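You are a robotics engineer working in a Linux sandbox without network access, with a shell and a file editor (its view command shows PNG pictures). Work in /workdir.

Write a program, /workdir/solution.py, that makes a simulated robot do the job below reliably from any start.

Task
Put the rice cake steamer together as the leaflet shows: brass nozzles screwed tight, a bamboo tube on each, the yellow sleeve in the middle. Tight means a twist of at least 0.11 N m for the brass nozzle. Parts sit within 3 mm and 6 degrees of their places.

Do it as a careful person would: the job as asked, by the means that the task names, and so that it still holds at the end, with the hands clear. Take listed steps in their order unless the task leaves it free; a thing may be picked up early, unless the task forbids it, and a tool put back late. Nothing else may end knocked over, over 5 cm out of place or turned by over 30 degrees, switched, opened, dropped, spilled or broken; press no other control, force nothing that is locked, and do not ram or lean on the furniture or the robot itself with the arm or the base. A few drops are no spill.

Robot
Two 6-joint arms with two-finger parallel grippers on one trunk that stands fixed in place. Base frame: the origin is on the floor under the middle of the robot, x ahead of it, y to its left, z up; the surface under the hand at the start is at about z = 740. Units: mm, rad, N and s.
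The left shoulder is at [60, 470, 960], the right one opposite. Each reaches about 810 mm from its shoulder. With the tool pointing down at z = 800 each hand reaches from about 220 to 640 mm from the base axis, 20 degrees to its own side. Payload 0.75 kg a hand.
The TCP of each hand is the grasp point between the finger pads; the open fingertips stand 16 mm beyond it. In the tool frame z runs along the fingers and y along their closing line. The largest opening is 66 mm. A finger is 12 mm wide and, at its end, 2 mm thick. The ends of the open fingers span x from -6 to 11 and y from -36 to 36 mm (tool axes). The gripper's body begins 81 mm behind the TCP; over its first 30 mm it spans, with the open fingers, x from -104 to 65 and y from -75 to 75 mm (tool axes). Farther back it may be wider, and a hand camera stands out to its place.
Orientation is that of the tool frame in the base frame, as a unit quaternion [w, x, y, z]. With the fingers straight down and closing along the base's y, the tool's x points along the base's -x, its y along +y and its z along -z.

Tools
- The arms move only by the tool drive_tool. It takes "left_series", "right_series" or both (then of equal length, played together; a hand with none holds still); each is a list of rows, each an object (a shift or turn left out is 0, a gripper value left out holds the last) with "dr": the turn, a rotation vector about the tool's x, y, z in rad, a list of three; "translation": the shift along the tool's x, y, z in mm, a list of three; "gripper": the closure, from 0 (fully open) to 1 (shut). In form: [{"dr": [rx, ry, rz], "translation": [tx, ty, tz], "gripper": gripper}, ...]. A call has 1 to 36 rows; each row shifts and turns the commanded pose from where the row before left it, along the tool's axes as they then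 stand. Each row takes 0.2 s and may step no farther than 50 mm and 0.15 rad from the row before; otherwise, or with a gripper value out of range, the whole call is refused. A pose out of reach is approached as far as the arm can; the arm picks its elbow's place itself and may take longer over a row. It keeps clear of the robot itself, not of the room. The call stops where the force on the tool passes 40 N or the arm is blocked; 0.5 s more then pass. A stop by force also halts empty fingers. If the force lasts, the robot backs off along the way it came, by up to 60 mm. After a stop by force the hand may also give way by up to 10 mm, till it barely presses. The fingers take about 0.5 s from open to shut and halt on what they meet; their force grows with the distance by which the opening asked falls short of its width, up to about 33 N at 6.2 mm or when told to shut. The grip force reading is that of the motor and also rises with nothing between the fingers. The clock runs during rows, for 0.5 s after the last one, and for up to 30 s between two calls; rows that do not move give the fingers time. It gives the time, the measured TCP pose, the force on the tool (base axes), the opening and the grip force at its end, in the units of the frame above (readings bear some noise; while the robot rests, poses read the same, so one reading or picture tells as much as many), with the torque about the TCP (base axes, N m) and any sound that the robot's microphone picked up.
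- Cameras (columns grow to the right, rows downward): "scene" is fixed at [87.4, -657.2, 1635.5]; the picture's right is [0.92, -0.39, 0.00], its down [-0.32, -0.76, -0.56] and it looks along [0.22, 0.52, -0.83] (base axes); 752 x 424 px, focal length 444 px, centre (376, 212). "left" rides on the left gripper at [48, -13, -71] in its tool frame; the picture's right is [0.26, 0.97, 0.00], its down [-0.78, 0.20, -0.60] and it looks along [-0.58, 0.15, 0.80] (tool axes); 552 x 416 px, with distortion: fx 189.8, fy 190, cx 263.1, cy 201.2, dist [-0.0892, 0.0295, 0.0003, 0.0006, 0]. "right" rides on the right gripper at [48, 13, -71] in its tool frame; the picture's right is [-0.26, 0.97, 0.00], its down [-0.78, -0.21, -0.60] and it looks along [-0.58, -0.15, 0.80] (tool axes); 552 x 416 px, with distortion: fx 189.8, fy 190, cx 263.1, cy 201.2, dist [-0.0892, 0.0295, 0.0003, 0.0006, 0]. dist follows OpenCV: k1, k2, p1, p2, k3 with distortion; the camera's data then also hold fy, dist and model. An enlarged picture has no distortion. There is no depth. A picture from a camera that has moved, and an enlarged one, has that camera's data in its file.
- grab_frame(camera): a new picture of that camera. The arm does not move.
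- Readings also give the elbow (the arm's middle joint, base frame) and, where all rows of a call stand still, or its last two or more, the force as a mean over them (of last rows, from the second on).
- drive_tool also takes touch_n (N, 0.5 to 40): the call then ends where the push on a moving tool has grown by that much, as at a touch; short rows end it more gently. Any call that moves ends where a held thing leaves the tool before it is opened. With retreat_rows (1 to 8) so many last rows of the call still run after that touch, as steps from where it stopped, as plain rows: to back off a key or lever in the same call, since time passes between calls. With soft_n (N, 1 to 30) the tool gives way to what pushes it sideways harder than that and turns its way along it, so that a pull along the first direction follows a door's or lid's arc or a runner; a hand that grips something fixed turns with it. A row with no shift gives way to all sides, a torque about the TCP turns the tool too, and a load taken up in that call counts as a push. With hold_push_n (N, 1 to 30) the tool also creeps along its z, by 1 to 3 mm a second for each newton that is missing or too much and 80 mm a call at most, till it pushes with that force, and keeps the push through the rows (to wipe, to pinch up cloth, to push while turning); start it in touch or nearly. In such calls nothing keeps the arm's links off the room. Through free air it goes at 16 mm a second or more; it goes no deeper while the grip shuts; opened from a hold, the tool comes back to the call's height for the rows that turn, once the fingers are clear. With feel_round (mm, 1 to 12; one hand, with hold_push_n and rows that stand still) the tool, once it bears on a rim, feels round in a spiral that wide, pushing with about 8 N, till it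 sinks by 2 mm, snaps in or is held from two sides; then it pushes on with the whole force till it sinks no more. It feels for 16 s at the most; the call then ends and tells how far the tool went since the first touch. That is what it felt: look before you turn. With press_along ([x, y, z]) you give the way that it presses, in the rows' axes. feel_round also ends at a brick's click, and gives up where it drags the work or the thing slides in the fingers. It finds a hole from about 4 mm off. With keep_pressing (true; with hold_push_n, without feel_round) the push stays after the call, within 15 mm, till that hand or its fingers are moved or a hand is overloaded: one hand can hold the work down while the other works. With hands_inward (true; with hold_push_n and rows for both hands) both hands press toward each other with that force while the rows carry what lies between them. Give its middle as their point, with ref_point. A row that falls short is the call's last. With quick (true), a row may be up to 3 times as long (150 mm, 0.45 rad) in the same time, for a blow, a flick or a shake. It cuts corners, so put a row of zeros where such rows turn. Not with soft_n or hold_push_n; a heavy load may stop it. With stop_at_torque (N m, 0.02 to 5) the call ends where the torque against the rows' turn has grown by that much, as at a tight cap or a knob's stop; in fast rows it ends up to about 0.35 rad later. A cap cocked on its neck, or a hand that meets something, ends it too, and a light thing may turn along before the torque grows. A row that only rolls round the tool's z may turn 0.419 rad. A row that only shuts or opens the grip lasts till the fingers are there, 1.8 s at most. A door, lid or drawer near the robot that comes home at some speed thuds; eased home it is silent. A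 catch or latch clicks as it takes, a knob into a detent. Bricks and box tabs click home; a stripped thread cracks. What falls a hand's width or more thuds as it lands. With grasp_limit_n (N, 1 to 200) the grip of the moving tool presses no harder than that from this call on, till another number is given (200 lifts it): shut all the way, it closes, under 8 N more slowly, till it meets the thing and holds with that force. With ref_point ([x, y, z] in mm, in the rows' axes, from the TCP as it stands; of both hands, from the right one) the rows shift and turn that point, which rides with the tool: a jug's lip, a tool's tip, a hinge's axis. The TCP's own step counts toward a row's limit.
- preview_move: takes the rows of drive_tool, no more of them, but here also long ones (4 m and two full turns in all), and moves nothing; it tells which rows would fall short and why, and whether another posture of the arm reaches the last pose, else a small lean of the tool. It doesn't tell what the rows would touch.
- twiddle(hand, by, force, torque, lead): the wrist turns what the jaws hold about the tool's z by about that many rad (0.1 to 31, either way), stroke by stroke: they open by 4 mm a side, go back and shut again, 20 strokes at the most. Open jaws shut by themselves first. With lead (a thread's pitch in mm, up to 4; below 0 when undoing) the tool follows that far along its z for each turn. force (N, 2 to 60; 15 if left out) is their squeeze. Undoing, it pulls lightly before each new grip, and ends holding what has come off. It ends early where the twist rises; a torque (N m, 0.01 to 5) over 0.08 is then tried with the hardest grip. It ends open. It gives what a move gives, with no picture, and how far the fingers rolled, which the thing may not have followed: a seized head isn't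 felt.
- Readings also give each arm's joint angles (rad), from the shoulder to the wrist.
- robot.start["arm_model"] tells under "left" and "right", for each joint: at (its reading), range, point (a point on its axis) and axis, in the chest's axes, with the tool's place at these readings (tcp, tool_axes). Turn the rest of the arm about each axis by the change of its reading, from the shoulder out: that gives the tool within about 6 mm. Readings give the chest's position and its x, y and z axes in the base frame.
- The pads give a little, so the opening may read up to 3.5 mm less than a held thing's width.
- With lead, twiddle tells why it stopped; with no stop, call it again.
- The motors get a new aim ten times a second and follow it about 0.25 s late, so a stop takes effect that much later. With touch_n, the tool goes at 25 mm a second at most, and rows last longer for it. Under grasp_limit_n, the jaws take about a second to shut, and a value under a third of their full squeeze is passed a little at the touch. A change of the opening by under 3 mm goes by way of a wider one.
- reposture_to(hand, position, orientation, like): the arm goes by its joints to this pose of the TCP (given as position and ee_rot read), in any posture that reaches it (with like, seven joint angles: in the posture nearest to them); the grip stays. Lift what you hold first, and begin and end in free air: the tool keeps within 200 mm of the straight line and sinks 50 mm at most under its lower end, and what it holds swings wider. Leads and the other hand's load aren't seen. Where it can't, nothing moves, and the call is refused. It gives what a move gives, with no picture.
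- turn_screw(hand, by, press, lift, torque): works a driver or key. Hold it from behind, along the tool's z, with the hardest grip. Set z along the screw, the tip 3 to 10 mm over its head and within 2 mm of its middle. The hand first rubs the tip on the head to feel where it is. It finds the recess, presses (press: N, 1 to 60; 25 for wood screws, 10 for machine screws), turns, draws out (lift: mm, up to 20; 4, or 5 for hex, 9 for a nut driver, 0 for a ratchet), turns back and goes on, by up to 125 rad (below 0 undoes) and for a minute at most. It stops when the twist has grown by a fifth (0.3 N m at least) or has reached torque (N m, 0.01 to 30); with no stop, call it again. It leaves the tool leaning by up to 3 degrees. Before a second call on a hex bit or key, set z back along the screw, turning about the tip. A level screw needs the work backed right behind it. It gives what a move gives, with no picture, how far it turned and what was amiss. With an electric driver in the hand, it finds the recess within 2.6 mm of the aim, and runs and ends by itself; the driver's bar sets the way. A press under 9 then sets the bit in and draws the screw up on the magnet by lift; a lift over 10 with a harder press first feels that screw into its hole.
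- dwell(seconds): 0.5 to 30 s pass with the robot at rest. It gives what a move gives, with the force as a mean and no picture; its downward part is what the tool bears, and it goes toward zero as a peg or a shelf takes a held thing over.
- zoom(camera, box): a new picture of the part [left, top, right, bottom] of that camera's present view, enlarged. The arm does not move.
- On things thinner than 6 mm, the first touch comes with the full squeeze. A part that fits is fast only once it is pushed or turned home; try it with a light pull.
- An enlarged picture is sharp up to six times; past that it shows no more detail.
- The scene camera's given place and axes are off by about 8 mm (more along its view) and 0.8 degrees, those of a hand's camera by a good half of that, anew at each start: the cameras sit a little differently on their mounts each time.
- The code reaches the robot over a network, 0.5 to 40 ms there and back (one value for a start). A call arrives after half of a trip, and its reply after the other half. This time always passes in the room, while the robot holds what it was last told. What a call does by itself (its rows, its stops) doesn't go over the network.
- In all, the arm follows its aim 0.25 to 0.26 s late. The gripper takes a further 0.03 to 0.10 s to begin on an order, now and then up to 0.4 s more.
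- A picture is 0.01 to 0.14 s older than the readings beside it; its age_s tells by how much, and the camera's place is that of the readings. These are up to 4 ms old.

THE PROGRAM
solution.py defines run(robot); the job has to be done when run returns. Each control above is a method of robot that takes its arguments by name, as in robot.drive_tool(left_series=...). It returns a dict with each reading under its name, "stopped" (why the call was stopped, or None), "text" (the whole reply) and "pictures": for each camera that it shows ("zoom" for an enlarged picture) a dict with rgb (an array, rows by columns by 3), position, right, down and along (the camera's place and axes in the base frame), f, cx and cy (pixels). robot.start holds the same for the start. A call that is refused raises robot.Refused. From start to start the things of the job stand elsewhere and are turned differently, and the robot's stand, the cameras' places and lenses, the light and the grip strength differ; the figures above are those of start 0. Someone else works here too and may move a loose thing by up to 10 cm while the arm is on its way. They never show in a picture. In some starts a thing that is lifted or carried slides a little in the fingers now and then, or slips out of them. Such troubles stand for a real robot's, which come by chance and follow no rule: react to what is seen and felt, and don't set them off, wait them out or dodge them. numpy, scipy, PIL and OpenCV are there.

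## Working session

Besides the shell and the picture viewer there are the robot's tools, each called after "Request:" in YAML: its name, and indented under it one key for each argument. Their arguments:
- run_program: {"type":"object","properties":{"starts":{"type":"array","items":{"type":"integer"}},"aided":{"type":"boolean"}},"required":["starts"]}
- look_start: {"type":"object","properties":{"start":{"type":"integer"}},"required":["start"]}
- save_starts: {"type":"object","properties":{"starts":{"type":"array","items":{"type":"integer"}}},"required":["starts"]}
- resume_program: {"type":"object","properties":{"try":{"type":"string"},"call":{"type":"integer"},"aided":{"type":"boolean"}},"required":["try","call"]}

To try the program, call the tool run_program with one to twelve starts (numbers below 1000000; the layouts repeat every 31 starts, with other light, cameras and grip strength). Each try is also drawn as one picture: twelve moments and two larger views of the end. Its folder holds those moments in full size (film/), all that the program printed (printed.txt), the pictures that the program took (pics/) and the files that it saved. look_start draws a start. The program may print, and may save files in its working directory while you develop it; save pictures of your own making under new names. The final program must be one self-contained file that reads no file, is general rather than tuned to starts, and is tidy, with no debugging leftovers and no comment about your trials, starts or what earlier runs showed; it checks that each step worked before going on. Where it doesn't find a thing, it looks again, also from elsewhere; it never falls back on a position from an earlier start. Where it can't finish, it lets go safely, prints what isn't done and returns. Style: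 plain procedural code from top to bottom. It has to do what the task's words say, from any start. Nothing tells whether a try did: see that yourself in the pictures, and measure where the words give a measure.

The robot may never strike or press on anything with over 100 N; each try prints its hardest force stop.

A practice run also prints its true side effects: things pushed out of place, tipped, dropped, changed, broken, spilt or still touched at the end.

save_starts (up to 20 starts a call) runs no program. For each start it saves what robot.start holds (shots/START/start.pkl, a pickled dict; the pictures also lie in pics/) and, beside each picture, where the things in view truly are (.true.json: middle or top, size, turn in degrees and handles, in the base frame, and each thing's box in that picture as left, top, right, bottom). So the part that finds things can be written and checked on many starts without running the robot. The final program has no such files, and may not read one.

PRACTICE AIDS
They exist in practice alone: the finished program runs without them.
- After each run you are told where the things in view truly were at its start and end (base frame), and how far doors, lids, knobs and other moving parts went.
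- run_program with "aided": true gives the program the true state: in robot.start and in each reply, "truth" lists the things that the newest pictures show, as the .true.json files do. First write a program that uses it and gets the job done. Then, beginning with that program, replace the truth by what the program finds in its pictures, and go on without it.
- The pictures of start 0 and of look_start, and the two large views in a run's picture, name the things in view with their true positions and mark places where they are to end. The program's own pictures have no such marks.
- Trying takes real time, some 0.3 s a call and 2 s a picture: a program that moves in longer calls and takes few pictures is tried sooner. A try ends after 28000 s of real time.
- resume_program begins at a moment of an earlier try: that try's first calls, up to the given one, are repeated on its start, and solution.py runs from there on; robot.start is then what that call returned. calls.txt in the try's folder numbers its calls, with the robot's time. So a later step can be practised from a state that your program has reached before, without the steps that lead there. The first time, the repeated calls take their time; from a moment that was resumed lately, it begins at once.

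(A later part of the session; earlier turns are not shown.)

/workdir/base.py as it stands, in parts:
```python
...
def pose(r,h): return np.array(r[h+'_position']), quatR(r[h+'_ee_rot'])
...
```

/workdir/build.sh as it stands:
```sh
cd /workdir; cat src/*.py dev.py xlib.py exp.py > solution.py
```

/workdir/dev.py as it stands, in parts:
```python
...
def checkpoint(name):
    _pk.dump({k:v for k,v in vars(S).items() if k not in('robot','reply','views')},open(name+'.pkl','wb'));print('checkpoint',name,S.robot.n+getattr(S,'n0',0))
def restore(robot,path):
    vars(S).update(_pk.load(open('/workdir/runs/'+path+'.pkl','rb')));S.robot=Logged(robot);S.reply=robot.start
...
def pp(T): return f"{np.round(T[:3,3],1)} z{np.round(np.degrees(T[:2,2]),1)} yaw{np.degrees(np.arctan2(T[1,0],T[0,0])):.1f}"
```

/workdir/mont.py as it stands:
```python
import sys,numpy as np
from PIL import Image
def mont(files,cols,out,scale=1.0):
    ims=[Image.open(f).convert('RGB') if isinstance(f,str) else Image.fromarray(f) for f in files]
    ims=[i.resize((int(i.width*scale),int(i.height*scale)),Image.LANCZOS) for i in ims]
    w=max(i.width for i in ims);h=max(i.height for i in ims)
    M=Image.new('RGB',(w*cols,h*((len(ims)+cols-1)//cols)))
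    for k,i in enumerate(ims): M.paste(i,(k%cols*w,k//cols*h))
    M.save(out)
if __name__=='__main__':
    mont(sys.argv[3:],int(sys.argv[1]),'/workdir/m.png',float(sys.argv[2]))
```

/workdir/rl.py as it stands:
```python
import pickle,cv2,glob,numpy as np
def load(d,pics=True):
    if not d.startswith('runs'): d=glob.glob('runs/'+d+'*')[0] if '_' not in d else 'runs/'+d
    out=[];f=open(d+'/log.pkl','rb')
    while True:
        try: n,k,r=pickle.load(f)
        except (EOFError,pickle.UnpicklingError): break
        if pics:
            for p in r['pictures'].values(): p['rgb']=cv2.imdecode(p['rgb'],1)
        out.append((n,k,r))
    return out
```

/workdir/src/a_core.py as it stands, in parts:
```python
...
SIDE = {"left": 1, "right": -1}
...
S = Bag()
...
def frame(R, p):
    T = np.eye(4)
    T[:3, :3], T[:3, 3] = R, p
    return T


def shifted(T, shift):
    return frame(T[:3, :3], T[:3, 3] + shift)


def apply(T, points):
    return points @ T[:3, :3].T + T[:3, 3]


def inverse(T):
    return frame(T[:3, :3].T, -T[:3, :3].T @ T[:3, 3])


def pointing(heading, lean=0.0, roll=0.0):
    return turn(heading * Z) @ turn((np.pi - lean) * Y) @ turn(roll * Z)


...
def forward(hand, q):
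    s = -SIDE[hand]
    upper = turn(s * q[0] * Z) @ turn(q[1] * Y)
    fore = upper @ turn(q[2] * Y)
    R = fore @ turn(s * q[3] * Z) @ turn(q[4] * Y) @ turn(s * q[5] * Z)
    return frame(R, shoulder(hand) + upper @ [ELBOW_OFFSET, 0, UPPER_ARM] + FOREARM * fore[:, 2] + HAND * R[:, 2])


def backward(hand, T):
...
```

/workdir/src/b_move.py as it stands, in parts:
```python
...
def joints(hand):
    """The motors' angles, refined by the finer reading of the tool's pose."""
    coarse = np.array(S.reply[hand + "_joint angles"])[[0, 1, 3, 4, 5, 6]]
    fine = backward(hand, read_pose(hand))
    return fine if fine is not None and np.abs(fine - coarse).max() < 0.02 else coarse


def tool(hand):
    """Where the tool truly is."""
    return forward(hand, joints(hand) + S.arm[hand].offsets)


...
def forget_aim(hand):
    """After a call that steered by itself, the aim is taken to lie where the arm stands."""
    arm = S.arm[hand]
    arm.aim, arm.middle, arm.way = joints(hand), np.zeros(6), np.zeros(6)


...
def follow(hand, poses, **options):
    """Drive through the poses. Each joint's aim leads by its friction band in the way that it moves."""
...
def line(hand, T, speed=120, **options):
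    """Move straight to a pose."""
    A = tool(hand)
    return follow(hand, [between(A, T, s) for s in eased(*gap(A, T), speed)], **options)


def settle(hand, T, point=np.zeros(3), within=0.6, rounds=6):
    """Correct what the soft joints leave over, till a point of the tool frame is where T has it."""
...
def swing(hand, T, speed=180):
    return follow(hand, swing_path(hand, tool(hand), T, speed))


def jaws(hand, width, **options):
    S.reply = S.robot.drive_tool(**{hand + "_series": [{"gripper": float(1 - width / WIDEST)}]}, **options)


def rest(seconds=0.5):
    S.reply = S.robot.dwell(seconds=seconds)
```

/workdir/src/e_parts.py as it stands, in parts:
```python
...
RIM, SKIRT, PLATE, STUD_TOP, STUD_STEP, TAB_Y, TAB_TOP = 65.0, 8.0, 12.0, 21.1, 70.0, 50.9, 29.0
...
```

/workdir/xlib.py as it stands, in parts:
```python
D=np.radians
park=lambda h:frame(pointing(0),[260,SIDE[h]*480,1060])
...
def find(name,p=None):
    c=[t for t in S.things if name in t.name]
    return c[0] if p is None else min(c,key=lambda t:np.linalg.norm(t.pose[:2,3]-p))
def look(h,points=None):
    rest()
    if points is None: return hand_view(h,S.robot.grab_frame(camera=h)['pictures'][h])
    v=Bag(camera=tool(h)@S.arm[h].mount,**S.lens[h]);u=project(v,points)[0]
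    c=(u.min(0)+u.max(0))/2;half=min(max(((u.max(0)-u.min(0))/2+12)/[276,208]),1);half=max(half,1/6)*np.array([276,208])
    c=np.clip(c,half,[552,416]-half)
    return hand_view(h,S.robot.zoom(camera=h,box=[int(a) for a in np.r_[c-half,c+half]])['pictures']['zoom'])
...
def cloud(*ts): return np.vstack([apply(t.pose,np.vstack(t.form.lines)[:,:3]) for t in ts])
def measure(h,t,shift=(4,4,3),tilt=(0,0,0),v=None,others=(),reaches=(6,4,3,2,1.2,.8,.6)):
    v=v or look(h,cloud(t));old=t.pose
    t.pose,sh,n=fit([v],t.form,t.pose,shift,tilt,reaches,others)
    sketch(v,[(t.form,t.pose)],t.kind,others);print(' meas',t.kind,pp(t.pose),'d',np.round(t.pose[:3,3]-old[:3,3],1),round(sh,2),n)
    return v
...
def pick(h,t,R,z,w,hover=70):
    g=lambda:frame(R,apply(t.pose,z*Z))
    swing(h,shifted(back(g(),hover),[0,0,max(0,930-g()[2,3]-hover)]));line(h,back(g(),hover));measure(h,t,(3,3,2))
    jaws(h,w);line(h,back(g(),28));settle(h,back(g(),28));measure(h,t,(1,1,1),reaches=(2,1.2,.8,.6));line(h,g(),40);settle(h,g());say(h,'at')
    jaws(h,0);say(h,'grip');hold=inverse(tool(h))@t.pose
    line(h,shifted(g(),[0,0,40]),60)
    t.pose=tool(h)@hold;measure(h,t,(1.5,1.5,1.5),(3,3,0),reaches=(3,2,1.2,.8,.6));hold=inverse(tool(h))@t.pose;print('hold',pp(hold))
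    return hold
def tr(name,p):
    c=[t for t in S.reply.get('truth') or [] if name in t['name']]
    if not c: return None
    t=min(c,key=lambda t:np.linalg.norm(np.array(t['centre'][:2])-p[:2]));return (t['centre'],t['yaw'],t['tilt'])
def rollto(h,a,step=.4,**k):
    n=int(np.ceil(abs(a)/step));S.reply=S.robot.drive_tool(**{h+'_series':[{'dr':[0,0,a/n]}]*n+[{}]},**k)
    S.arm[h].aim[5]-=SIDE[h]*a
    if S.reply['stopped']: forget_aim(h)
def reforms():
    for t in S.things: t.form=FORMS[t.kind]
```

Request:
resume_program:
  try: "011_start2"
  call: 165
  aided: true

```text
start 2: the program ran to its end; ended at 338 s after 70 calls; force stops 0; side effects: pb nozzle0 is still touched; picture: runs/014_start2/film.png
truly, at the start (base frame, mm): steamer boiler middle [451.0, 20.0, 772.0], turned -32.0 degrees; steamer lid middle [485.0, 368.0, 764.0], turned -87.0 degrees; bamboo tube middle [307.0, -293.0, 805.0], turned -106.0 degrees; red rattan sleeve middle [316.0, -223.0, 777.0], turned -105.0 degrees; bamboo tube middle [476.0, -253.0, 805.0], turned -54.0 degrees; yellow rattan sleeve middle [373.0, -407.0, 767.0], turned 173.0 degrees; bamboo tube middle [359.0, -148.0, 805.0], turned -47.0 degrees; green rattan sleeve middle [555.0, -220.0, 767.0], turned 2.0 degrees; brass nozzle middle [273.0, 273.0, 757.0], turned -99.0 degrees; brass nozzle middle [332.0, 418.0, 767.0], turned -165.0 degrees; brass nozzle middle [586.0, 182.0, 757.0], turned -76.0 degrees; tube board middle [403.0, -242.0, 756.0], turned -90.0 degrees; nozzle board middle [445.0, 366.0, 756.0], turned -87.0 degrees
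truly, at the end (base frame, mm): steamer boiler middle [407.0, 37.0, 772.0], turned -90.0 degrees; steamer lid middle [407.0, 37.0, 811.0], turned -90.0 degrees; bamboo tube middle [307.0, -293.0, 805.0], turned -106.0 degrees; red rattan sleeve middle [316.0, -223.0, 777.0], turned -105.0 degrees; bamboo tube middle [476.0, -253.0, 805.0], turned -54.0 degrees; yellow rattan sleeve middle [373.0, -407.0, 767.0], turned 173.0 degrees; bamboo tube middle [359.0, -148.0, 805.0], turned -47.0 degrees; green rattan sleeve middle [555.0, -220.0, 767.0], turned 2.0 degrees; brass nozzle middle [407.0, 107.0, 827.0], turned -83.0 degrees; brass nozzle middle [332.0, 418.0, 767.0], turned -165.0 degrees; brass nozzle middle [586.0, 182.0, 757.0], turned -76.0 degrees; tube board middle [403.0, -242.0, 756.0], turned -90.0 degrees; nozzle board middle [445.0, 366.0, 756.0], turned -87.0 degrees; steamer leaflet middle [754.0, -20.0, 873.0], turned -95.0 degrees
.0], 59.0, 0) ([408.0, 36.0, 811.0], -90.0, 0) 
 [-68.5  -0.2  13.4] z[ 0.2 -1. ] yaw17.9 q6 0.6 [0.8, -0.5, 3.8] 0.04 ([408.0, 106.0, 829.0], 2.0, 0) ([408.0, 36.0, 811.0], -90.0, 0) 
 [-68.8  -0.4  13.2] z[-0.7 -0.5] yaw-39.0 q6 -0.39 [-3.8, 5.3, -0.5] 0.0 ([408.0, 106.0, 829.0], -55.0, 0) ([408.0, 36.0, 811.0], -90.0, 0) 
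 [-69.1  -0.7  13. ] z[-0.9  0.5] yaw-96.4 q6 -1.4 [-1.1, 1.9, 1.3] 0.09 ([408.0, 106.0, 828.0], -113.0, 0) ([407.0, 36.0, 811.0], -91.0, 0) 
 [-69.4  -0.7  12.7] z[-0.1  1.1] yaw-154.2 q6 -2.4 [-2.0, 2.0, 0.9] 0.01 ([408.0, 106.0, 828.0], -170.0, 0) ([407.0, 36.0, 811.0], -91.0, 0) 
open [-67.8  -1.5  13.2] z[0.8 0.6] yaw131.5 q6 2.58 [-1.4, 0.4, 2.1] -0.02 ([407.0, 107.0, 829.0], -30.0, 0) ([407.0, 37.0, 811.0], -91.0, 0) 
checkpoint s1 54
 [-68.   -1.5  12.8] z[ 1.  -0.2] yaw75.3 q6 1.61 [-2.6, 2.5, 4.6] 0.06 ([408.0, 107.0, 829.0], -88.0, 0) ([407.0, 37.0, 811.0], -91.0, 0) 
 [-68.1  -0.9  12.3] z[ 0.2 -0.9] yaw18.0 q6 0.61 [-2.5, 2.5, 3.6] 0.07 ([410.0, 105.0, 828.0], -146.0, 0) ([409.0, 35.0, 811.0], -91.0, 0) 
 [-69.9   0.   12. ] z[-0.5 -0.4] yaw-39.2 q6 -0.4 [-2.2, 3.5, 0.4] 0.02 ([410.0, 105.0, 828.0], 157.0, 0) ([409.0, 35.0, 811.0], -91.0, 0) 
 [-70.5   0.6  12. ] z[-0.7  0.6] yaw-96.4 q6 -1.4 [-4.4, 5.3, 0.1] 0.03 ([408.0, 106.0, 828.0], 100.0, 0) ([407.0, 36.0, 812.0], -91.0, 0) 
 [-70.2   0.7  11.9] z[-0.   1.1] yaw-153.6 q6 -2.39 [1.7, -1.4, 0.8] 0.1 ([407.0, 107.0, 828.0], 42.0, 0) ([406.0, 37.0, 812.0], -90.0, 0) 
open [-66.3  -0.7  12.3] z[0.7 0.5] yaw131.9 q6 2.59 [-1.1, 0.5, 1.8] 0.01 ([407.0, 107.0, 828.0], -159.0, 0) ([406.0, 37.0, 811.0], -90.0, 0) 
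checkpoint s2 62
 [-67.3  -2.3  12.1] z[ 1.1 -0.2] yaw75.3 q6 1.61 [0.9, -2.9, 6.1] 0.04 ([409.0, 107.0, 828.0], 145.0, 0) ([408.0, 37.0, 811.0], -90.0, 0) 
 [-68.8  -1.7  11.8] z[ 0.4 -0.5] yaw17.7 q6 0.6 [0.2, -1.6, 6.4] 0.0 ([409.0, 105.0, 828.0], 87.0, 0) ([409.0, 35.0, 811.0], -91.0, 0) 
 [-70.8   0.3  11.5] z[-0.3 -0.3] yaw-39.1 q6 -0.4 [-0.3, 0.8, 0.6] 0.05 ([410.0, 105.0, 827.0], 31.0, 0) ([409.0, 35.0, 812.0], -91.0, 0) 
 [-71.6   0.8  11.6] z[-0.5  0.6] yaw-95.9 q6 -1.39 [-1.4, 2.4, 0.7] 0.07 ([407.0, 106.0, 827.0], -26.0, 0) ([407.0, 36.0, 812.0], -90.0, 0) 
 [-69.8   0.6  11.6] z[-0.1  1.1] yaw-153.9 q6 -2.4 [2.1, -1.5, -0.1] 0.0 ([406.0, 107.0, 827.0], -83.0, 0) ([406.0, 37.0, 812.0], -90.0, 0) 
open [-69.4  -0.7  11.1] z[1.1 0.8] yaw132.4 q6 2.6 [-0.8, 2.5, -0.9] -0.03 ([406.0, 107.0, 827.0], -83.0, 0) ([406.0, 37.0, 811.0], -90.0, 0) 
checkpoint s3 70
```

```bash
cd /workdir && head -24 runs/014_start2/printed.txt | cut -c1-220
```

```text
 meas nozzle [269.4 274.2 740.4] z[-0.  0.] yaw-99.0 d [0.1 0.  0.5] 0.88 146
 meas nozzle [269.4 274.6 740.1] z[-0.  0.] yaw-99.0 d [-0.1  0.4 -0.3] 0.87 143
at [269.4 274.8 770.7] z[ 0.  -0.1] yaw139.2 F [-1.9, 1.2, 1.0] M [-0.01, 0.01, 0.02] w 39.6 0.0 
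grip [269.9 275.3 770.7] z[-0.1 -0. ] yaw139.1 F [-3.4, 2.8, 3.0] M [-0.07, -0.19, -0.06] w 17.2 32.9 
 meas nozzle [269.6 275.9 779.2] z[0.1 0.3] yaw-98.0 d [1.3 0.6 0.5] 0.86 99
hold [-0.4  0.6 30.3] z[0.2 0.3] yaw-121.9
 meas nozzle [406.2 108.5 830.2] z[ 0.5 -1.2] yaw42.1 d [ 0.8  0.3 -0.4] 0.71 98
 meas lid [403.9  39.1 797.3] z[0.1 0.2] yaw-90.2 d [-0.4  0.2 -0.7] 0.76 163
24.1 [-70.1   0.1  24.7] z[1.2 0.2] yaw132.1
checkpoint near 35
-1 [-69.9   0.7  22.4] z[ 1.  -0.1] yaw132.6 q6 2.61 [0.9, -0.4, 1.3] 0.04 ([409.0, 106.0, 837.0], 42.0, 0) ([407.0, 37.0, 811.0], -91.0, 0) 
-4 [-70.3   0.1  16.7] z[1.1 0.4] yaw131.6 q6 2.59 [0.1, -0.7, 4.8] -0.01 ([408.0, 107.0, 831.0], 41.0, 0) ([408.0, 37.0, 811.0], -91.0, 0) 
-7 [-70.4   0.   16.7] z[1.2 0.5] yaw131.6 q6 2.59 [-1.3, 3.2, 7.0] -0.07 ([408.0, 107.0, 831.0], 41.0, 0) ([408.0, 37.0, 811.0], -91.0, 0) 
checkpoint on 38
 [-69.5   0.8  16.4] z[ 0.9 -0.5] yaw75.4 q6 1.6 [-2.0, 2.3, 3.8] 0.01 ([408.0, 106.0, 831.0], -15.0, 0) ([408.0, 36.0, 811.0], -90.0, 0) 
 [-68.7   0.8  16.2] z[ 0.1 -1. ] yaw18.2 q6 0.6 [-6.6, 6.2, 3.2] 0.0 ([408.0, 106.0, 830.0], -72.0, 0) ([408.0, 36.0, 811.0], -90.0, 0) 
 [-68.1   0.2  15.9] z[-0.8 -0.6] yaw-38.9 q6 -0.39 [-1.1, 1.1, 3.9] 0.09 ([408.0, 106.0, 830.0], -129.0, 0) ([408.0, 36.0, 811.0], -90.0, 0) 
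 [-68.2  -0.9  15.5] z[-0.8  0.5] yaw-96.5 q6 -1.4 [-1.3, 1.7, 7.1] 0.0 ([408.0, 106.0, 830.0], 173.0, 0) ([408.0, 36.0, 811.0], -90.0, 0) 
 [-68.8  -1.1  15.2] z[-0.2  1.1] yaw-153.7 q6 -2.39 [-3.5, 3.8, 3.5] 0.05 ([408.0, 106.0, 830.0], 116.0, 0) ([408.0, 36.0, 811.0], -90.0, 0) 
open [-68.3  -0.9  13.9] z[0.7 0.6] yaw132.0 q6 2.59 [-0.9, 2.3, 0.8] -0.04 ([408.0, 106.0, 830.0], 116.0, 0) ([408.0, 36.0, 811.0], -90.0, 0) 
checkpoint s0 46
 [-68.2  -0.4  13.6] z[ 0.8 -0.4] yaw75.5 q6 1.61 [-1.6, 1.2, 2.5] 0.03 ([408.0, 106.0, 829.0], 59.0, 0) ([408.0, 36.0, 811.0], -90.0, 0) 
 [-68.5  -0.2  13.4] z[ 0.2 -1. ] yaw17.9 q6 0.6 [0.8, -0.5, 3.8] 0.04 ([408.0, 106.0, 829.0], 2.0, 0) ([408.0, 36.0, 811.0], -90.0, 0) 
 [-68.8  -0.4  13.2] z[-0.7 -0.5] yaw-39.0 q6 -0.39 [-3.8, 5.3, -0.5] 0.0 ([408.0, 106.0, 829.0], -55.0, 0) ([408.0, 36.0, 811.0], -90.0, 0) 
```

```bash
cd /workdir && cat > exp.py <<'EOF'
def run(robot):
    restore(robot,'014_start2/s3');reforms();hold=S.hold
    h='left';B=find('boiler');L=find('lid');N=find('nozzle',[405,108])
    def st(w):
        f=lambda n,t:(lambda a:f"{a[0]} {a[1]}" if a else '')(tr(n,t.pose[:3,3]))
        print(w,np.round(apply(inverse(L.pose)@tool(h),hold[:3,3]),1),'q6',joints(h)[5].round(3),'lag',(S.arm[h].aim[5]-joints(h)[5]).round(3),S.reply[h+'_torque'][2],f('nozzle',N),f('lid',L),f('boiler',B),S.reply.get('sound',''),S.reply['stopped'] or '')
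    look(h);rest();st('')
    for k in range(13):
        rollto(h,.4);st('')
    rest(1);st('')
    for k in range(8):
        rollto(h,-.15);st('b')
    checkpoint('t')
EOF
sh build.sh
```

```text
(no output)
```

Request:
resume_program:
  try: "014_start2"
  call: 235
  aided: true

```text
start 2: the program ran to its end; ended at 361 s after 25 calls; force stops 0; side effects: pb nozzle0 is still touched; picture: runs/015_start2/film.png
truly, at the start (base frame, mm): steamer boiler middle [451.0, 20.0, 772.0], turned -32.0 degrees; steamer lid middle [485.0, 368.0, 764.0], turned -87.0 degrees; bamboo tube middle [307.0, -293.0, 805.0], turned -106.0 degrees; red rattan sleeve middle [316.0, -223.0, 777.0], turned -105.0 degrees; bamboo tube middle [476.0, -253.0, 805.0], turned -54.0 degrees; yellow rattan sleeve middle [373.0, -407.0, 767.0], turned 173.0 degrees; bamboo tube middle [359.0, -148.0, 805.0], turned -47.0 degrees; green rattan sleeve middle [555.0, -220.0, 767.0], turned 2.0 degrees; brass nozzle middle [273.0, 273.0, 757.0], turned -99.0 degrees; brass nozzle middle [332.0, 418.0, 767.0], turned -165.0 degrees; brass nozzle middle [586.0, 182.0, 757.0], turned -76.0 degrees; tube board middle [403.0, -242.0, 756.0], turned -90.0 degrees; nozzle board middle [445.0, 366.0, 756.0], turned -87.0 degrees
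truly, at the end (base frame, mm): steamer boiler middle [408.0, 36.0, 772.0], turned -90.0 degrees; steamer lid middle [408.0, 35.0, 811.0], turned -90.0 degrees; bamboo tube middle [307.0, -293.0, 805.0], turned -106.0 degrees; red rattan sleeve middle [316.0, -223.0, 777.0], turned -105.0 degrees; bamboo tube middle [476.0, -253.0, 805.0], turned -54.0 degrees; yellow rattan sleeve middle [373.0, -407.0, 767.0], turned 173.0 degrees; bamboo tube middle [359.0, -148.0, 805.0], turned -47.0 degrees; green rattan sleeve middle [555.0, -220.0, 767.0], turned 2.0 degrees; brass nozzle middle [408.0, 105.0, 828.0], turned -159.0 degrees; brass nozzle middle [332.0, 418.0, 767.0], turned -165.0 degrees; brass nozzle middle [586.0, 182.0, 757.0], turned -76.0 degrees; tube board middle [403.0, -242.0, 756.0], turned -90.0 degrees; nozzle board middle [445.0, 366.0, 756.0], turned -87.0 degrees; steamer leaflet middle [754.0, -20.0, 873.0], turned -95.0 degrees
  13. ] q6 1.006 lag -0.01 0.09 [409.0, 105.0, 829.0] -17.0 [409.0, 35.0, 811.0] -90.0 [408.0, 36.0, 772.0] -90.0  
 [-67.9  -1.1  12.9] q6 0.605 lag -0.009 0.03 [409.0, 105.0, 829.0] -40.0 [409.0, 35.0, 811.0] -90.0 [408.0, 36.0, 772.0] -90.0  
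 [-68.6  -0.7  12.8] q6 0.202 lag -0.006 0.03 [409.0, 105.0, 829.0] -63.0 [409.0, 35.0, 811.0] -90.0 [408.0, 36.0, 772.0] -90.0  
 [-69.1  -0.2  12.7] q6 -0.188 lag -0.016 0.09 [409.0, 105.0, 829.0] -85.0 [409.0, 35.0, 811.0] -90.0 [408.0, 36.0, 772.0] -90.0  
 [-69.5  -0.   12.7] q6 -0.596 lag -0.008 0.06 [409.0, 105.0, 828.0] -109.0 [408.0, 35.0, 812.0] -90.0 [408.0, 36.0, 772.0] -90.0  
 [-69.7   0.1  12.7] q6 -0.994 lag -0.011 0.03 [408.0, 105.0, 828.0] -131.0 [408.0, 35.0, 812.0] -90.0 [408.0, 36.0, 772.0] -90.0  
 [-69.6   0.1  12.6] q6 -1.395 lag -0.01 0.02 [408.0, 105.0, 828.0] -155.0 [407.0, 35.0, 812.0] -90.0 [408.0, 36.0, 772.0] -90.0  
 [-70.1   0.5  12.5] q6 -1.795 lag -0.01 0.03 [408.0, 106.0, 828.0] -177.0 [407.0, 36.0, 812.0] -90.0 [408.0, 36.0, 772.0] -90.0  
 [-69.8   0.8  12.3] q6 -2.193 lag -0.011 0.01 [408.0, 106.0, 828.0] 160.0 [407.0, 36.0, 811.0] -90.0 [408.0, 36.0, 772.0] -90.0  
 [-69.    1.   12.1] q6 -2.598 lag -0.006 0.01 [408.0, 107.0, 828.0] 136.0 [407.0, 37.0, 811.0] -90.0 [408.0, 36.0, 772.0] -90.0  
 [-69.    1.   12.1] q6 -2.598 lag -0.006 -0.04 [408.0, 107.0, 828.0] 136.0 [407.0, 37.0, 811.0] -90.0 [408.0, 36.0, 772.0] -90.0  
b [-69.2   1.4  12.1] q6 -2.453 lag -0.001 -0.07 [408.0, 107.0, 828.0] 143.0 [407.0, 37.0, 811.0] -90.0 [408.0, 36.0, 772.0] -90.0  
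b [-69.5   1.3  12.1] q6 -2.309 lag 0.004 -0.03 [408.0, 107.0, 828.0] 150.0 [407.0, 37.0, 811.0] -90.0 [408.0, 36.0, 772.0] -90.0  
b [-69.8   1.4  12.1] q6 -2.157 lag 0.002 0.0 [408.0, 107.0, 828.0] 158.0 [407.0, 37.0, 811.0] -90.0 [408.0, 36.0, 772.0] -90.0  
b [-70.    1.6  12.2] q6 -2.006 lag 0.002 -0.01 [408.0, 106.0, 828.0] 167.0 [407.0, 36.0, 811.0] -90.0 [408.0, 36.0, 772.0] -90.0  
b [-69.9   1.6  12.2] q6 -1.861 lag 0.006 -0.02 [408.0, 106.0, 828.0] 175.0 [407.0, 36.0, 811.0] -90.0 [408.0, 36.0, 772.0] -90.0  
b [-69.9   1.4  12.3] q6 -1.71 lag 0.006 -0.07 [408.0, 106.0, 828.0] -176.0 [408.0, 36.0, 811.0] -90.0 [408.0, 36.0, 772.0] -90.0  
b [-69.9   1.3  12.3] q6 -1.563 lag 0.009 -0.07 [408.0, 105.0, 828.0] -168.0 [408.0, 35.0, 811.0] -90.0 [408.0, 36.0, 772.0] -90.0  
b [-69.7   1.4  12.4] q6 -1.413 lag 0.009 -0.05 [408.0, 105.0, 828.0] -159.0 [408.0, 35.0, 811.0] -90.0 [408.0, 36.0, 772.0] -90.0  
checkpoint t 25
```

```bash
cd /workdir && head -3 runs/015_start2/printed.txt; cat > exp.py <<'EOF'
def run(robot):
    restore(robot,'014_start2/s3');reforms();hold=S.hold
    h='left';B=find('boiler');L=find('lid');N=find('nozzle',[405,108])
    def st(w):
        f=lambda n,t:(lambda a:f"{a[0]} {a[1]}" if a else '')(tr(n,t.pose[:3,3]))
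        print(w,np.round(apply(inverse(L.pose)@tool(h),hold[:3,3]),1),'q6',joints(h)[5].round(2),'lag',(S.arm[h].aim[5]-joints(h)[5]).round(3),S.reply[h+'_torque'][2],f('nozzle',N),f('lid',L),f('boiler',B),S.reply.get('sound',''),S.reply['stopped'] or '')
    rest();forget_aim(h);R=pointing(D(100));N.pose=tool(h)@hold
    for s in range(4):
        jaws(h,30);line(h,shifted(tool(h),[0,0,6]),40)
        rollto(h,joints(h)[5]-2.6);measure(h,N,(2,2,3),(0,0,0));print(pp(inverse(L.pose)@N.pose))
        g=frame(R,N.pose[:3,3]+[0,0,31.5]);line(h,g,30);settle(h,g,within=.4);jaws(h,0);st('grip');checkpoint(f'g{s}')
        for k in range(5):
            rollto(h,1.0,step=.2,stop_at_torque=.12);st('')
            if S.reply['stopped']: break
        if S.reply['stopped']: break
    checkpoint('stop')
    for k in range(8):
        rollto(h,.06);st('+')
    checkpoint('t')
EOF
sh build.sh
```

```text
 [-67.9   0.3  13.6] q6 2.598 lag -0.002 -0.02 [408.0, 107.0, 829.0] 76.0 [408.0, 37.0, 811.0] -90.0 [408.0, 36.0, 772.0] -90.0  
 [-67.6   0.1  13.5] q6 2.203 lag -0.007 0.01 [408.0, 106.0, 829.0] 52.0 [408.0, 36.0, 811.0] -91.0 [408.0, 36.0, 772.0] -90.0  
 [-67.4  -0.2  13.3] q6 1.805 lag -0.009 0.05 [409.0, 106.0, 829.0] 30.0 [408.0, 36.0, 811.0] -91.0 [408.0, 36.0, 772.0] -90.0  
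```

Request:
resume_program:
  try: "015_start2"
  call: 260
  aided: true

```text
start 2: the program ran to its end; ended at 431 s after 58 calls; force stops 0; side effects: pb nozzle0 is still touched; picture: runs/016_start2/film.png
truly, at the start (base frame, mm): steamer boiler middle [451.0, 20.0, 772.0], turned -32.0 degrees; steamer lid middle [485.0, 368.0, 764.0], turned -87.0 degrees; bamboo tube middle [307.0, -293.0, 805.0], turned -106.0 degrees; red rattan sleeve middle [316.0, -223.0, 777.0], turned -105.0 degrees; bamboo tube middle [476.0, -253.0, 805.0], turned -54.0 degrees; yellow rattan sleeve middle [373.0, -407.0, 767.0], turned 173.0 degrees; bamboo tube middle [359.0, -148.0, 805.0], turned -47.0 degrees; green rattan sleeve middle [555.0, -220.0, 767.0], turned 2.0 degrees; brass nozzle middle [273.0, 273.0, 757.0], turned -99.0 degrees; brass nozzle middle [332.0, 418.0, 767.0], turned -165.0 degrees; brass nozzle middle [586.0, 182.0, 757.0], turned -76.0 degrees; tube board middle [403.0, -242.0, 756.0], turned -90.0 degrees; nozzle board middle [445.0, 366.0, 756.0], turned -87.0 degrees
truly, at the end (base frame, mm): steamer boiler middle [407.0, 38.0, 772.0], turned -90.0 degrees; steamer lid middle [408.0, 38.0, 812.0], turned -90.0 degrees; bamboo tube middle [307.0, -293.0, 805.0], turned -106.0 degrees; red rattan sleeve middle [316.0, -223.0, 777.0], turned -105.0 degrees; bamboo tube middle [476.0, -253.0, 805.0], turned -54.0 degrees; yellow rattan sleeve middle [373.0, -407.0, 767.0], turned 173.0 degrees; bamboo tube middle [359.0, -148.0, 805.0], turned -47.0 degrees; green rattan sleeve middle [555.0, -220.0, 767.0], turned 2.0 degrees; brass nozzle middle [408.0, 108.0, 826.0], turned 41.0 degrees; brass nozzle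 middle [332.0, 418.0, 767.0], turned -165.0 degrees; brass nozzle middle [586.0, 182.0, 757.0], turned -76.0 degrees; tube board middle [403.0, -242.0, 756.0], turned -90.0 degrees; nozzle board middle [445.0, 366.0, 756.0], turned -87.0 degrees; steamer leaflet middle [754.0, -20.0, 873.0], turned -95.0 degrees
.0] -90.0  
 meas nozzle [403.8 108.  810. ] z[0.6 1. ] yaw172.8 d [-0.5  0.2 -1. ] 0.78 121
[-68.9  -0.5  12.9] z[-0.9  0.4] yaw-97.0
grip [-69.8  -0.6  13.4] q6 2.6 lag -0.009 -0.02 [408.0, 106.0, 827.0] -84.0 [408.0, 36.0, 811.0] -90.0 [407.0, 36.0, 772.0] -90.0  
checkpoint g1 31
 [-70.6   0.   13.7] q6 1.6 lag -0.014 0.07 [407.0, 107.0, 827.0] -140.0 [407.0, 37.0, 812.0] -90.0 [407.0, 36.0, 772.0] -90.0  
 [-69.3  -0.2  13.6] q6 0.6 lag -0.011 0.05 [407.0, 107.0, 827.0] 163.0 [407.0, 37.0, 812.0] -90.0 [407.0, 36.0, 772.0] -90.0  
 [-68.6  -1.7  14. ] q6 -0.4 lag -0.011 0.01 [406.0, 108.0, 827.0] 106.0 [406.0, 38.0, 812.0] -90.0 [407.0, 37.0, 772.0] -90.0  
 [-68.9  -2.4  14.4] q6 -1.38 lag -0.028 0.18 [407.0, 107.0, 828.0] 52.0 [407.0, 37.0, 813.0] -90.0 [407.0, 37.0, 772.0] -90.0  
 [-70.1  -0.6  14.6] q6 -2.37 lag -0.038 0.24 [407.0, 107.0, 827.0] 41.0 [407.0, 37.0, 813.0] -90.0 [407.0, 37.0, 772.0] -90.0  
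 meas nozzle [402.5 109.8 809.1] z[0.6 1. ] yaw172.8 d [-1.3  1.8 -0.9] 0.78 124
[-70.6  -1.8  12. ] z[-0.9  0.4] yaw-97.0
grip [-71.6  -2.   12.7] q6 2.6 lag -0.008 0.01 [407.0, 107.0, 826.0] 42.0 [406.0, 37.0, 812.0] -90.0 [407.0, 37.0, 772.0] -90.0  
checkpoint g2 49
 [-69.6  -0.7  15. ] q6 2.17 lag 0.0 -0.04 [408.0, 107.0, 828.0] 42.0 [408.0, 37.0, 813.0] -90.0 [407.0, 37.0, 772.0] -90.0  stopped in row 3 (left hand): the torque grew by the amount asked; the commanded pose is now the measured one
checkpoint stop 50
+ [-69.6  -0.8  14.9] q6 2.15 lag -0.04 0.25 [408.0, 107.0, 828.0] 41.0 [407.0, 37.0, 813.0] -91.0 [407.0, 37.0, 772.0] -90.0  
+ [-69.3  -0.9  14.9] q6 2.09 lag -0.044 0.31 [408.0, 107.0, 827.0] 41.0 [407.0, 37.0, 813.0] -91.0 [407.0, 37.0, 772.0] -90.0  
+ [-68.8  -1.1  15. ] q6 2.03 lag -0.043 0.31 [408.0, 107.0, 827.0] 41.0 [407.0, 37.0, 813.0] -91.0 [407.0, 37.0, 772.0] -90.0  
+ [-68.4  -1.5  14.9] q6 1.96 lag -0.035 0.23 [408.0, 107.0, 827.0] 41.0 [407.0, 37.0, 813.0] -91.0 [407.0, 37.0, 772.0] -90.0  
+ [-67.6  -2.5  13.8] q6 1.89 lag -0.02 0.07 [408.0, 108.0, 826.0] 41.0 [407.0, 38.0, 812.0] -90.0 [407.0, 38.0, 772.0] -90.0  
+ [-67.4  -3.   13.7] q6 1.83 lag -0.024 0.07 [408.0, 108.0, 826.0] 41.0 [408.0, 38.0, 812.0] -90.0 [407.0, 38.0, 772.0] -90.0  
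+ [-67.3  -3.2  13.8] q6 1.78 lag -0.032 0.19 [408.0, 108.0, 826.0] 41.0 [408.0, 38.0, 812.0] -90.0 [407.0, 38.0, 772.0] -90.0  
+ [-67.1  -3.8  13.7] q6 1.72 lag -0.031 0.19 [408.0, 108.0, 826.0] 41.0 [408.0, 38.0, 812.0] -90.0 [407.0, 38.0, 772.0] -90.0  
checkpoint t 58
```

```bash
cd /workdir
python - <<'EOF'
from rl import load
ks=set()
for d in ('016_start2','010_start2','009_start2','012_start2'):
  for n,k,r in load(d,False):
    ks|=set(r)
    if 'sound' in r['text'] or 'heard' in r['text']: print(d,n,r['text'][-200:])
print(ks)
EOF
cat >> xlib.py <<'EOF'
def twist(h): return SIDE[h]*(joints(h)[5]-S.arm[h].aim[5])*7.3-0.07
def trs(*ts):
    out=''
    for t in ts:
        a=tr(t.name,t.pose[:3,3]);out+=f" {a[0]} {a[1]:.0f}"+(f" T{a[2]}" if a[2] else '') if a else ' -'
    return out.replace('.0','')
def rolled(h,T,q6):
    q=backward(h,T);q[5]=q6;return forward(h,q)
EOF
cat > exp.py <<'EOF'
def run(robot):
    restore(robot,'016_start2/t');reforms();rest()
    h='left';B=find('boiler');L=find('lid');forget_aim(h)
    jaws(h,40);line(h,shifted(tool(h),[0,0,110]));jaws(h,66)
    swing(h,frame(pointing(0),[360,40,960]));measure(h,L,(3,3,1),(0,0,1),others=[find('nozzle',[405,108])])
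    N=find('nozzle',[332,418])
    hold=pick(h,N,pointing(D(20)),31,40)
    line(h,shifted(tool(h),[0,0,110]));R=pointing(D(95))
    goal=lambda z:frame(R,apply(L.pose,np.array([0,0,z]))-R@hold[:3,3])
    swing(h,goal(70));line(h,goal(STUD_TOP+10),60);settle(h,goal(STUD_TOP+10),hold[:3,3])
    N.pose=tool(h)@hold;v=look(h,cloud(L,N));measure(h,N,(1,1,1),(2,2,0),v=v,reaches=(2,1.2,.8,.6));measure(h,L,(1.5,1.5,1),(0,0,.5),v=v,others=[N],reaches=(2,1.2,.8,.6));hold=inverse(tool(h))@N.pose
    z=STUD_TOP+3;line(h,goal(z),25);settle(h,goal(z),hold[:3,3],within=.4)
    st=lambda w:print(w,np.round(apply(inverse(L.pose)@tool(h),hold[:3,3]),1),'tw',twist(h).round(2),S.reply[h+'_wrist_force'][2],trs(N,L,B))
    line(h,goal(PLATE+1),25);st('on');checkpoint('on')
    for s in range(6):
        for k in range(3):
            rollto(h,1.8);st('')
            if twist(h)>.1: break
        if twist(h)>.1: break
        N.pose=tool(h)@hold;jaws(h,30);line(h,shifted(tool(h),[0,0,5]),40)
        rollto(h,joints(h)[5]-2.7);measure(h,N,(2,2,3),(0,0,0));R=tool(h)[:3,:3];R=pointing(np.arctan2(-R[1,0],-R[0,0]))
        g=frame(R,N.pose[:3,3]+[0,0,31.5]);line(h,g,30);settle(h,g,within=.4);jaws(h,0);hold=inverse(tool(h))@N.pose;follow(h,[shifted(g,[0,0,-3])]);st('grip')
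    for k in range(4): rollto(h,.05);st('+')
    N.pose=tool(h)@hold;jaws(h,40);line(h,shifted(tool(h),[0,0,110]));jaws(h,66)
    swing(h,frame(pointing(0),[360,40,960]));v=measure(h,L,(3,3,1),(0,0,1),others=[N]);measure(h,N,v=v);measure(h,B,(3,3,1),(0,0,1),v=v,others=[L])
    swing(h,park(h));checkpoint('two')
EOF
sh build.sh; tail -1 runs/016_start2/calls.txt
```

```text
{'right_ee_rot', 'left_opening', 'right_position', '2.09 times; it has an f, cx and cy of its own', 'stopped', 'left_joint angles', 'left_wrist_force', '1.54 times; it has an f, cx and cy of its own', 'left_position', 'right_joint angles', '4.02 times; it has an f, cx and cy of its own', 'fingers rolled', 'chest axes', 'left_elbow', '3.90 times; it has an f, cx and cy of its own', '2.39 times; it has an f, cx and cy of its own', '2.36 times; it has an f, cx and cy of its own', 'left_mean force', '2.52 times; it has an f, cx and cy of its own', 'right_opening', 'right_torque', 'strokes', 'right_wrist_force', 'pictures', '1.76 times; it has an f, cx and cy of its own', '4.94 times; it has an f, cx and cy of its own', '4.08 times; it has an f, cx and cy of its own', '4.14 times; it has an f, cx and cy of its own', 'taken', '5.71 times; it has an f, cx and cy of its own', '2.60 times; it has an f, cx and cy of its own', 'right_elbow', 'stopped in row 3 (left hand)', 'left_grasp_force', 'right_grasp_force', '0.94 times; it has an f, cx and cy of its own', 'right_mean force', '1.25 times; it has an f, cx and cy of its own', 'left_torque', 'truth', 'text', 'time', 'left_ee_rot', "left joints allow a turn about the tool's z of", 'chest position', "right joints allow a turn about the tool's z of", 'arm_model', '4.11 times; it has an f, cx and cy of its own'}
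318 430.6 s drive_tool
```

Request:
resume_program:
  try: "016_start2"
  call: 318
  aided: true

```text
start 2: the program ran to its end; ended at 630 s after 152 calls; force stops 0; side effects: pb lid is still touched; pb nozzle1 is still touched; pb lid does not stay where it was left; pb nozzle0 does not stay where it was left; pb nozzle1 does not stay where it was left; picture: runs/017_start2/film.png
truly, at the start (base frame, mm): steamer boiler middle [451.0, 20.0, 772.0], turned -32.0 degrees; steamer lid middle [485.0, 368.0, 764.0], turned -87.0 degrees; bamboo tube middle [307.0, -293.0, 805.0], turned -106.0 degrees; red rattan sleeve middle [316.0, -223.0, 777.0], turned -105.0 degrees; bamboo tube middle [476.0, -253.0, 805.0], turned -54.0 degrees; yellow rattan sleeve middle [373.0, -407.0, 767.0], turned 173.0 degrees; bamboo tube middle [359.0, -148.0, 805.0], turned -47.0 degrees; green rattan sleeve middle [555.0, -220.0, 767.0], turned 2.0 degrees; brass nozzle middle [273.0, 273.0, 757.0], turned -99.0 degrees; brass nozzle middle [332.0, 418.0, 767.0], turned -165.0 degrees; brass nozzle middle [586.0, 182.0, 757.0], turned -76.0 degrees; tube board middle [403.0, -242.0, 756.0], turned -90.0 degrees; nozzle board middle [445.0, 366.0, 756.0], turned -87.0 degrees
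truly, at the end (base frame, mm): steamer boiler middle [427.0, 21.0, 772.0], turned -88.0 degrees; steamer lid middle [245.0, 450.0, 1047.0], turned -177.0 degrees; bamboo tube middle [307.0, -293.0, 805.0], turned -106.0 degrees; red rattan sleeve middle [316.0, -223.0, 777.0], turned -105.0 degrees; bamboo tube middle [476.0, -253.0, 805.0], turned -54.0 degrees; yellow rattan sleeve middle [373.0, -407.0, 767.0], turned 173.0 degrees; bamboo tube middle [359.0, -148.0, 805.0], turned -47.0 degrees; green rattan sleeve middle [555.0, -220.0, 767.0], turned 2.0 degrees; brass nozzle middle [315.0, 454.0, 1061.0], turned -46.0 degrees; brass nozzle middle [245.0, 451.0, 1062.0], turned -75.0 degrees; brass nozzle middle [586.0, 182.0, 757.0], turned -76.0 degrees; tube board middle [403.0, -242.0, 756.0], turned -90.0 degrees; nozzle board middle [445.0, 366.0, 756.0], turned -87.0 degrees
-0.  -1. ] 0.8 122
grip [ 0.6  0.1 14.6] tw -0.35 -0.7  [408, 37, 829] 12 [408, 37, 811] -90 [409, 36, 772] -90
 [ 0.  -0.2 14.7] tw -0.29 -0.3  [408, 38, 829] -91 [408, 38, 812] -90 [408, 37, 772] -90
 [ 0.  -0.4 14.5] tw -0.25 -0.3  [407, 38, 829] 166 [407, 38, 812] -90 [408, 37, 772] -90
 [ 0.5 -0.3 13.5] tw -0.29 0.0  [408, 37, 828] 63 [408, 37, 812] -90 [408, 37, 772] -90
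 meas nozzle [404.5  40.1 810.5] z[-2.   0.8] yaw63.1 d [ 0.8  0.8 -0.4] 0.72 119
grip [-0.3  0.7 13. ] tw -0.34 5.0  [408, 37, 828] 63 [408, 37, 811] -90 [408, 37, 772] -90
 [ 0.8  1.4 12.2] tw -0.24 6.0  [408, 37, 827] -39 [408, 37, 811] -90 [408, 37, 772] -90
 [ 1.3  0.  11.8] tw -0.27 4.3  [408, 37, 827] -142 [408, 37, 811] -90 [408, 37, 772] -90
 [ 0.1  0.1 11.3] tw -0.26 5.0  [408, 37, 826] 115 [408, 37, 811] -90 [408, 37, 772] -90
 meas nozzle [404.7  40.4 809.7] z[-1.3 -0.9] yaw114.2 d [0.6 0.7 1.1] 0.73 121
grip [ 0.3  1.1 12.4] tw -0.35 4.7  [409, 37, 826] 114 [409, 37, 811] -90 [408, 37, 772] -90
 [-0.3 -1.  12.2] tw -0.23 -2.9  [407, 38, 826] 19 [407, 38, 812] -91 [407, 38, 772] -91
 [-2.7 -0.1 12.8] tw -0.1 -1.4  [407, 38, 826] 12 [407, 38, 811] -91 [407, 38, 772] -91
 [ 1.3  2.1 12.8] tw -0.14 3.0  [407, 37, 826] 12 [407, 37, 811] -91 [407, 38, 772] -91
 meas nozzle [404.6  40.2 810.4] z[-0.9 -1.4] yaw166.3 d [-1.6  1.8  0.3] 0.72 115
grip [-0.5  0.6 13. ] tw -0.26 9.6  [408, 37, 826] 12 [408, 37, 811] -91 [407, 38, 772] -91
 [ 4.1 -5.2  9.9] tw -0.29 9.0  [417, 33, 826] 13 [417, 33, 811] -90 [416, 34, 772] -90
 [ 4.4 -5.5  9.6] tw -0.07 1.6  [417, 33, 826] 13 [417, 33, 811] -90 [416, 34, 772] -90
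 [ 3.3 -8.1  9.5] tw -0.06 -0.1  [421, 26, 826] 14 [421, 26, 811] -90 [420, 27, 772] -90
 meas nozzle [396.2  35.6 806.8] z[1.8 0.4] yaw-40.8 d [ 0.3 -0.9 -0. ] 0.09 126
grip [ 4.3 -7.9  9.4] tw -0.03 5.0  [432, 17, 826] 16 [432, 17, 811] -87 [431, 18, 772] -87
+ [  6.  -14.    9.5] tw -0.04 0.7  [432, 18, 826] 16 [432, 18, 811] -87 [431, 18, 772] -87
+ [  5.7 -14.    9.6] tw 0.03 0.3  [432, 18, 826] 16 [432, 18, 811] -87 [431, 18, 772] -87
+ [  5.4 -14.6   9.6] tw -0.05 0.4  [432, 18, 826] 16 [432, 18, 811] -87 [431, 18, 772] -87
+ [  4.9 -14.6   9.6] tw -0.05 0.7  [432, 18, 826] 16 [432, 18, 811] -87 [431, 18, 772] -87
 meas lid [402.4  39.  797.3] z[0.1 0.2] yaw-90.7 d [-1.6 -0.7 -0. ] 0.07 297
 meas nozzle [390.3  33.6 807. ] z[ 2.3 -0.3] yaw-53.1 d [ 1.  -1.4  0.1] 0.05 147
 meas boiler [401.4  42.3 738.3] z[-0.  0.] yaw-90.5 d [-2.1  3.5 -0.2] 0.17 97
checkpoint two 152
```

```bash
cd /workdir && head -22 runs/017_start2/printed.txt | cut -c1-150; ls runs/017_start2/d*; python mont.py 3 0.8 $(ls runs/017_start2/d*.png | tail -6)
```

```text
 meas lid [404.2  39.2 798. ] z[0.1 0.2] yaw-90.3 d [0.3 0.1 0.6] 0.7 320
 meas nozzle [327.4 420.6 750.5] z[-0. -0.] yaw-165.0 d [0.4 0.7 0.3] 0.86 145
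 meas nozzle [327.3 420.7 750.7] z[-0. -0.] yaw-165.0 d [-0.1  0.1  0.2] 0.82 142
at [327.4 420.2 781.9] z[ 0.3 -0.2] yaw-160.1 F [1.1, -0.7, 2.3] M [0.02, 0.11, 0.04] w 39.5 0.0 
grip [327.3 420.4 781.9] z[ 0.3 -0. ] yaw-160.0 F [-0.4, 0.2, 2.9] M [-0.07, -0.21, -0.03] w 16.4 33.1 
 meas nozzle [328.  422.7 790.7] z[-0.2 -0.1] yaw-164.8 d [0.7 0.5 0.4] 0.85 97
hold [-0.2  0.4 31.1] z[ 0.1 -0.2] yaw5.0
 meas nozzle [405.1  39.4 828.8] z[ 0.7 -0.2] yaw-90.0 d [ 0.6  0.2 -0.3] 0.68 98
 meas lid [404.   39.7 797.3] z[0.1 0.2] yaw-90.4 d [-0.2  0.5 -0.7] 0.64 213
on [ 2.2  2.  19.8] tw -0.32 7.2  [410, 35, 834] -88 [407, 37, 811] -91 [407, 37, 772] -90
checkpoint on 39
 [ 7.4 -4.7 19.5] tw -0.28 6.3  [402, 31, 834] 170 T2 [407, 37, 811] -91 [407, 37, 772] -90
 [ 4.8 -3.7 19.8] tw -0.26 3.4  [404, 34, 835] 68 T1 [407, 37, 811] -91 [407, 37, 772] -90
 [ 0.2 -0.5 15.7] tw -0.22 5.5  [408, 37, 831] -34 [408, 37, 811] -90 [407, 37, 772] -90
 meas nozzle [404.4  39.6 814.2] z[0.3 0.1] yaw-38.9 d [0.8 0.  1.3] 0.87 124
grip [ 1.   0.5 16.7] tw -0.26 3.5  [408, 37, 831] -37 [408, 37, 811] -90 [409, 37, 772] -90
 [ 2.7  2.4 16.3] tw -0.25 1.7  [409, 36, 830] -141 [409, 36, 811] -90 [409, 37, 772] -90
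 [ 2.7  0.  16. ] tw -0.26 -1.8  [408, 36, 830] 116 [408, 36, 812] -90 [409, 36, 772] -90
 [ 0.3 -0.2 15.7] tw -0.23 -0.7  [408, 37, 830] 12 [408, 37, 812] -90 [409, 36, 772] -90
 meas nozzle [404.1  39.4 812. ] z[-0.3  1.4] yaw12.6 d [ 0.2 -0.  -1. ] 0.8 122
grip [ 0.6  0.1 14.6] tw -0.35 -0.7  [408, 37, 829] 12 [408, 37, 811] -90 [409, 36, 772] -90
 [ 0.  -0.2 14.7] tw -0.29 -0.3  [408, 38, 829] -91 [408, 38, 812] -90 [408, 37, 772] -90
runs/017_start2/d0007_lid.png
runs/017_start2/d0011_nozzle.png
runs/017_start2/d0017_nozzle.png
runs/017_start2/d0024_nozzle.png
runs/017_start2/d0031_lid.png
runs/017_start2/d0031_nozzle.png
runs/017_start2/d0047_nozzle.png
runs/017_start2/d0064_nozzle.png
runs/017_start2/d0081_nozzle.png
runs/017_start2/d0098_nozzle.png
runs/017_start2/d0115_nozzle.png
runs/017_start2/d0132_nozzle.png
runs/017_start2/d0151_boiler.png
runs/017_start2/d0151_lid.png
runs/017_start2/d0151_nozzle.png
```

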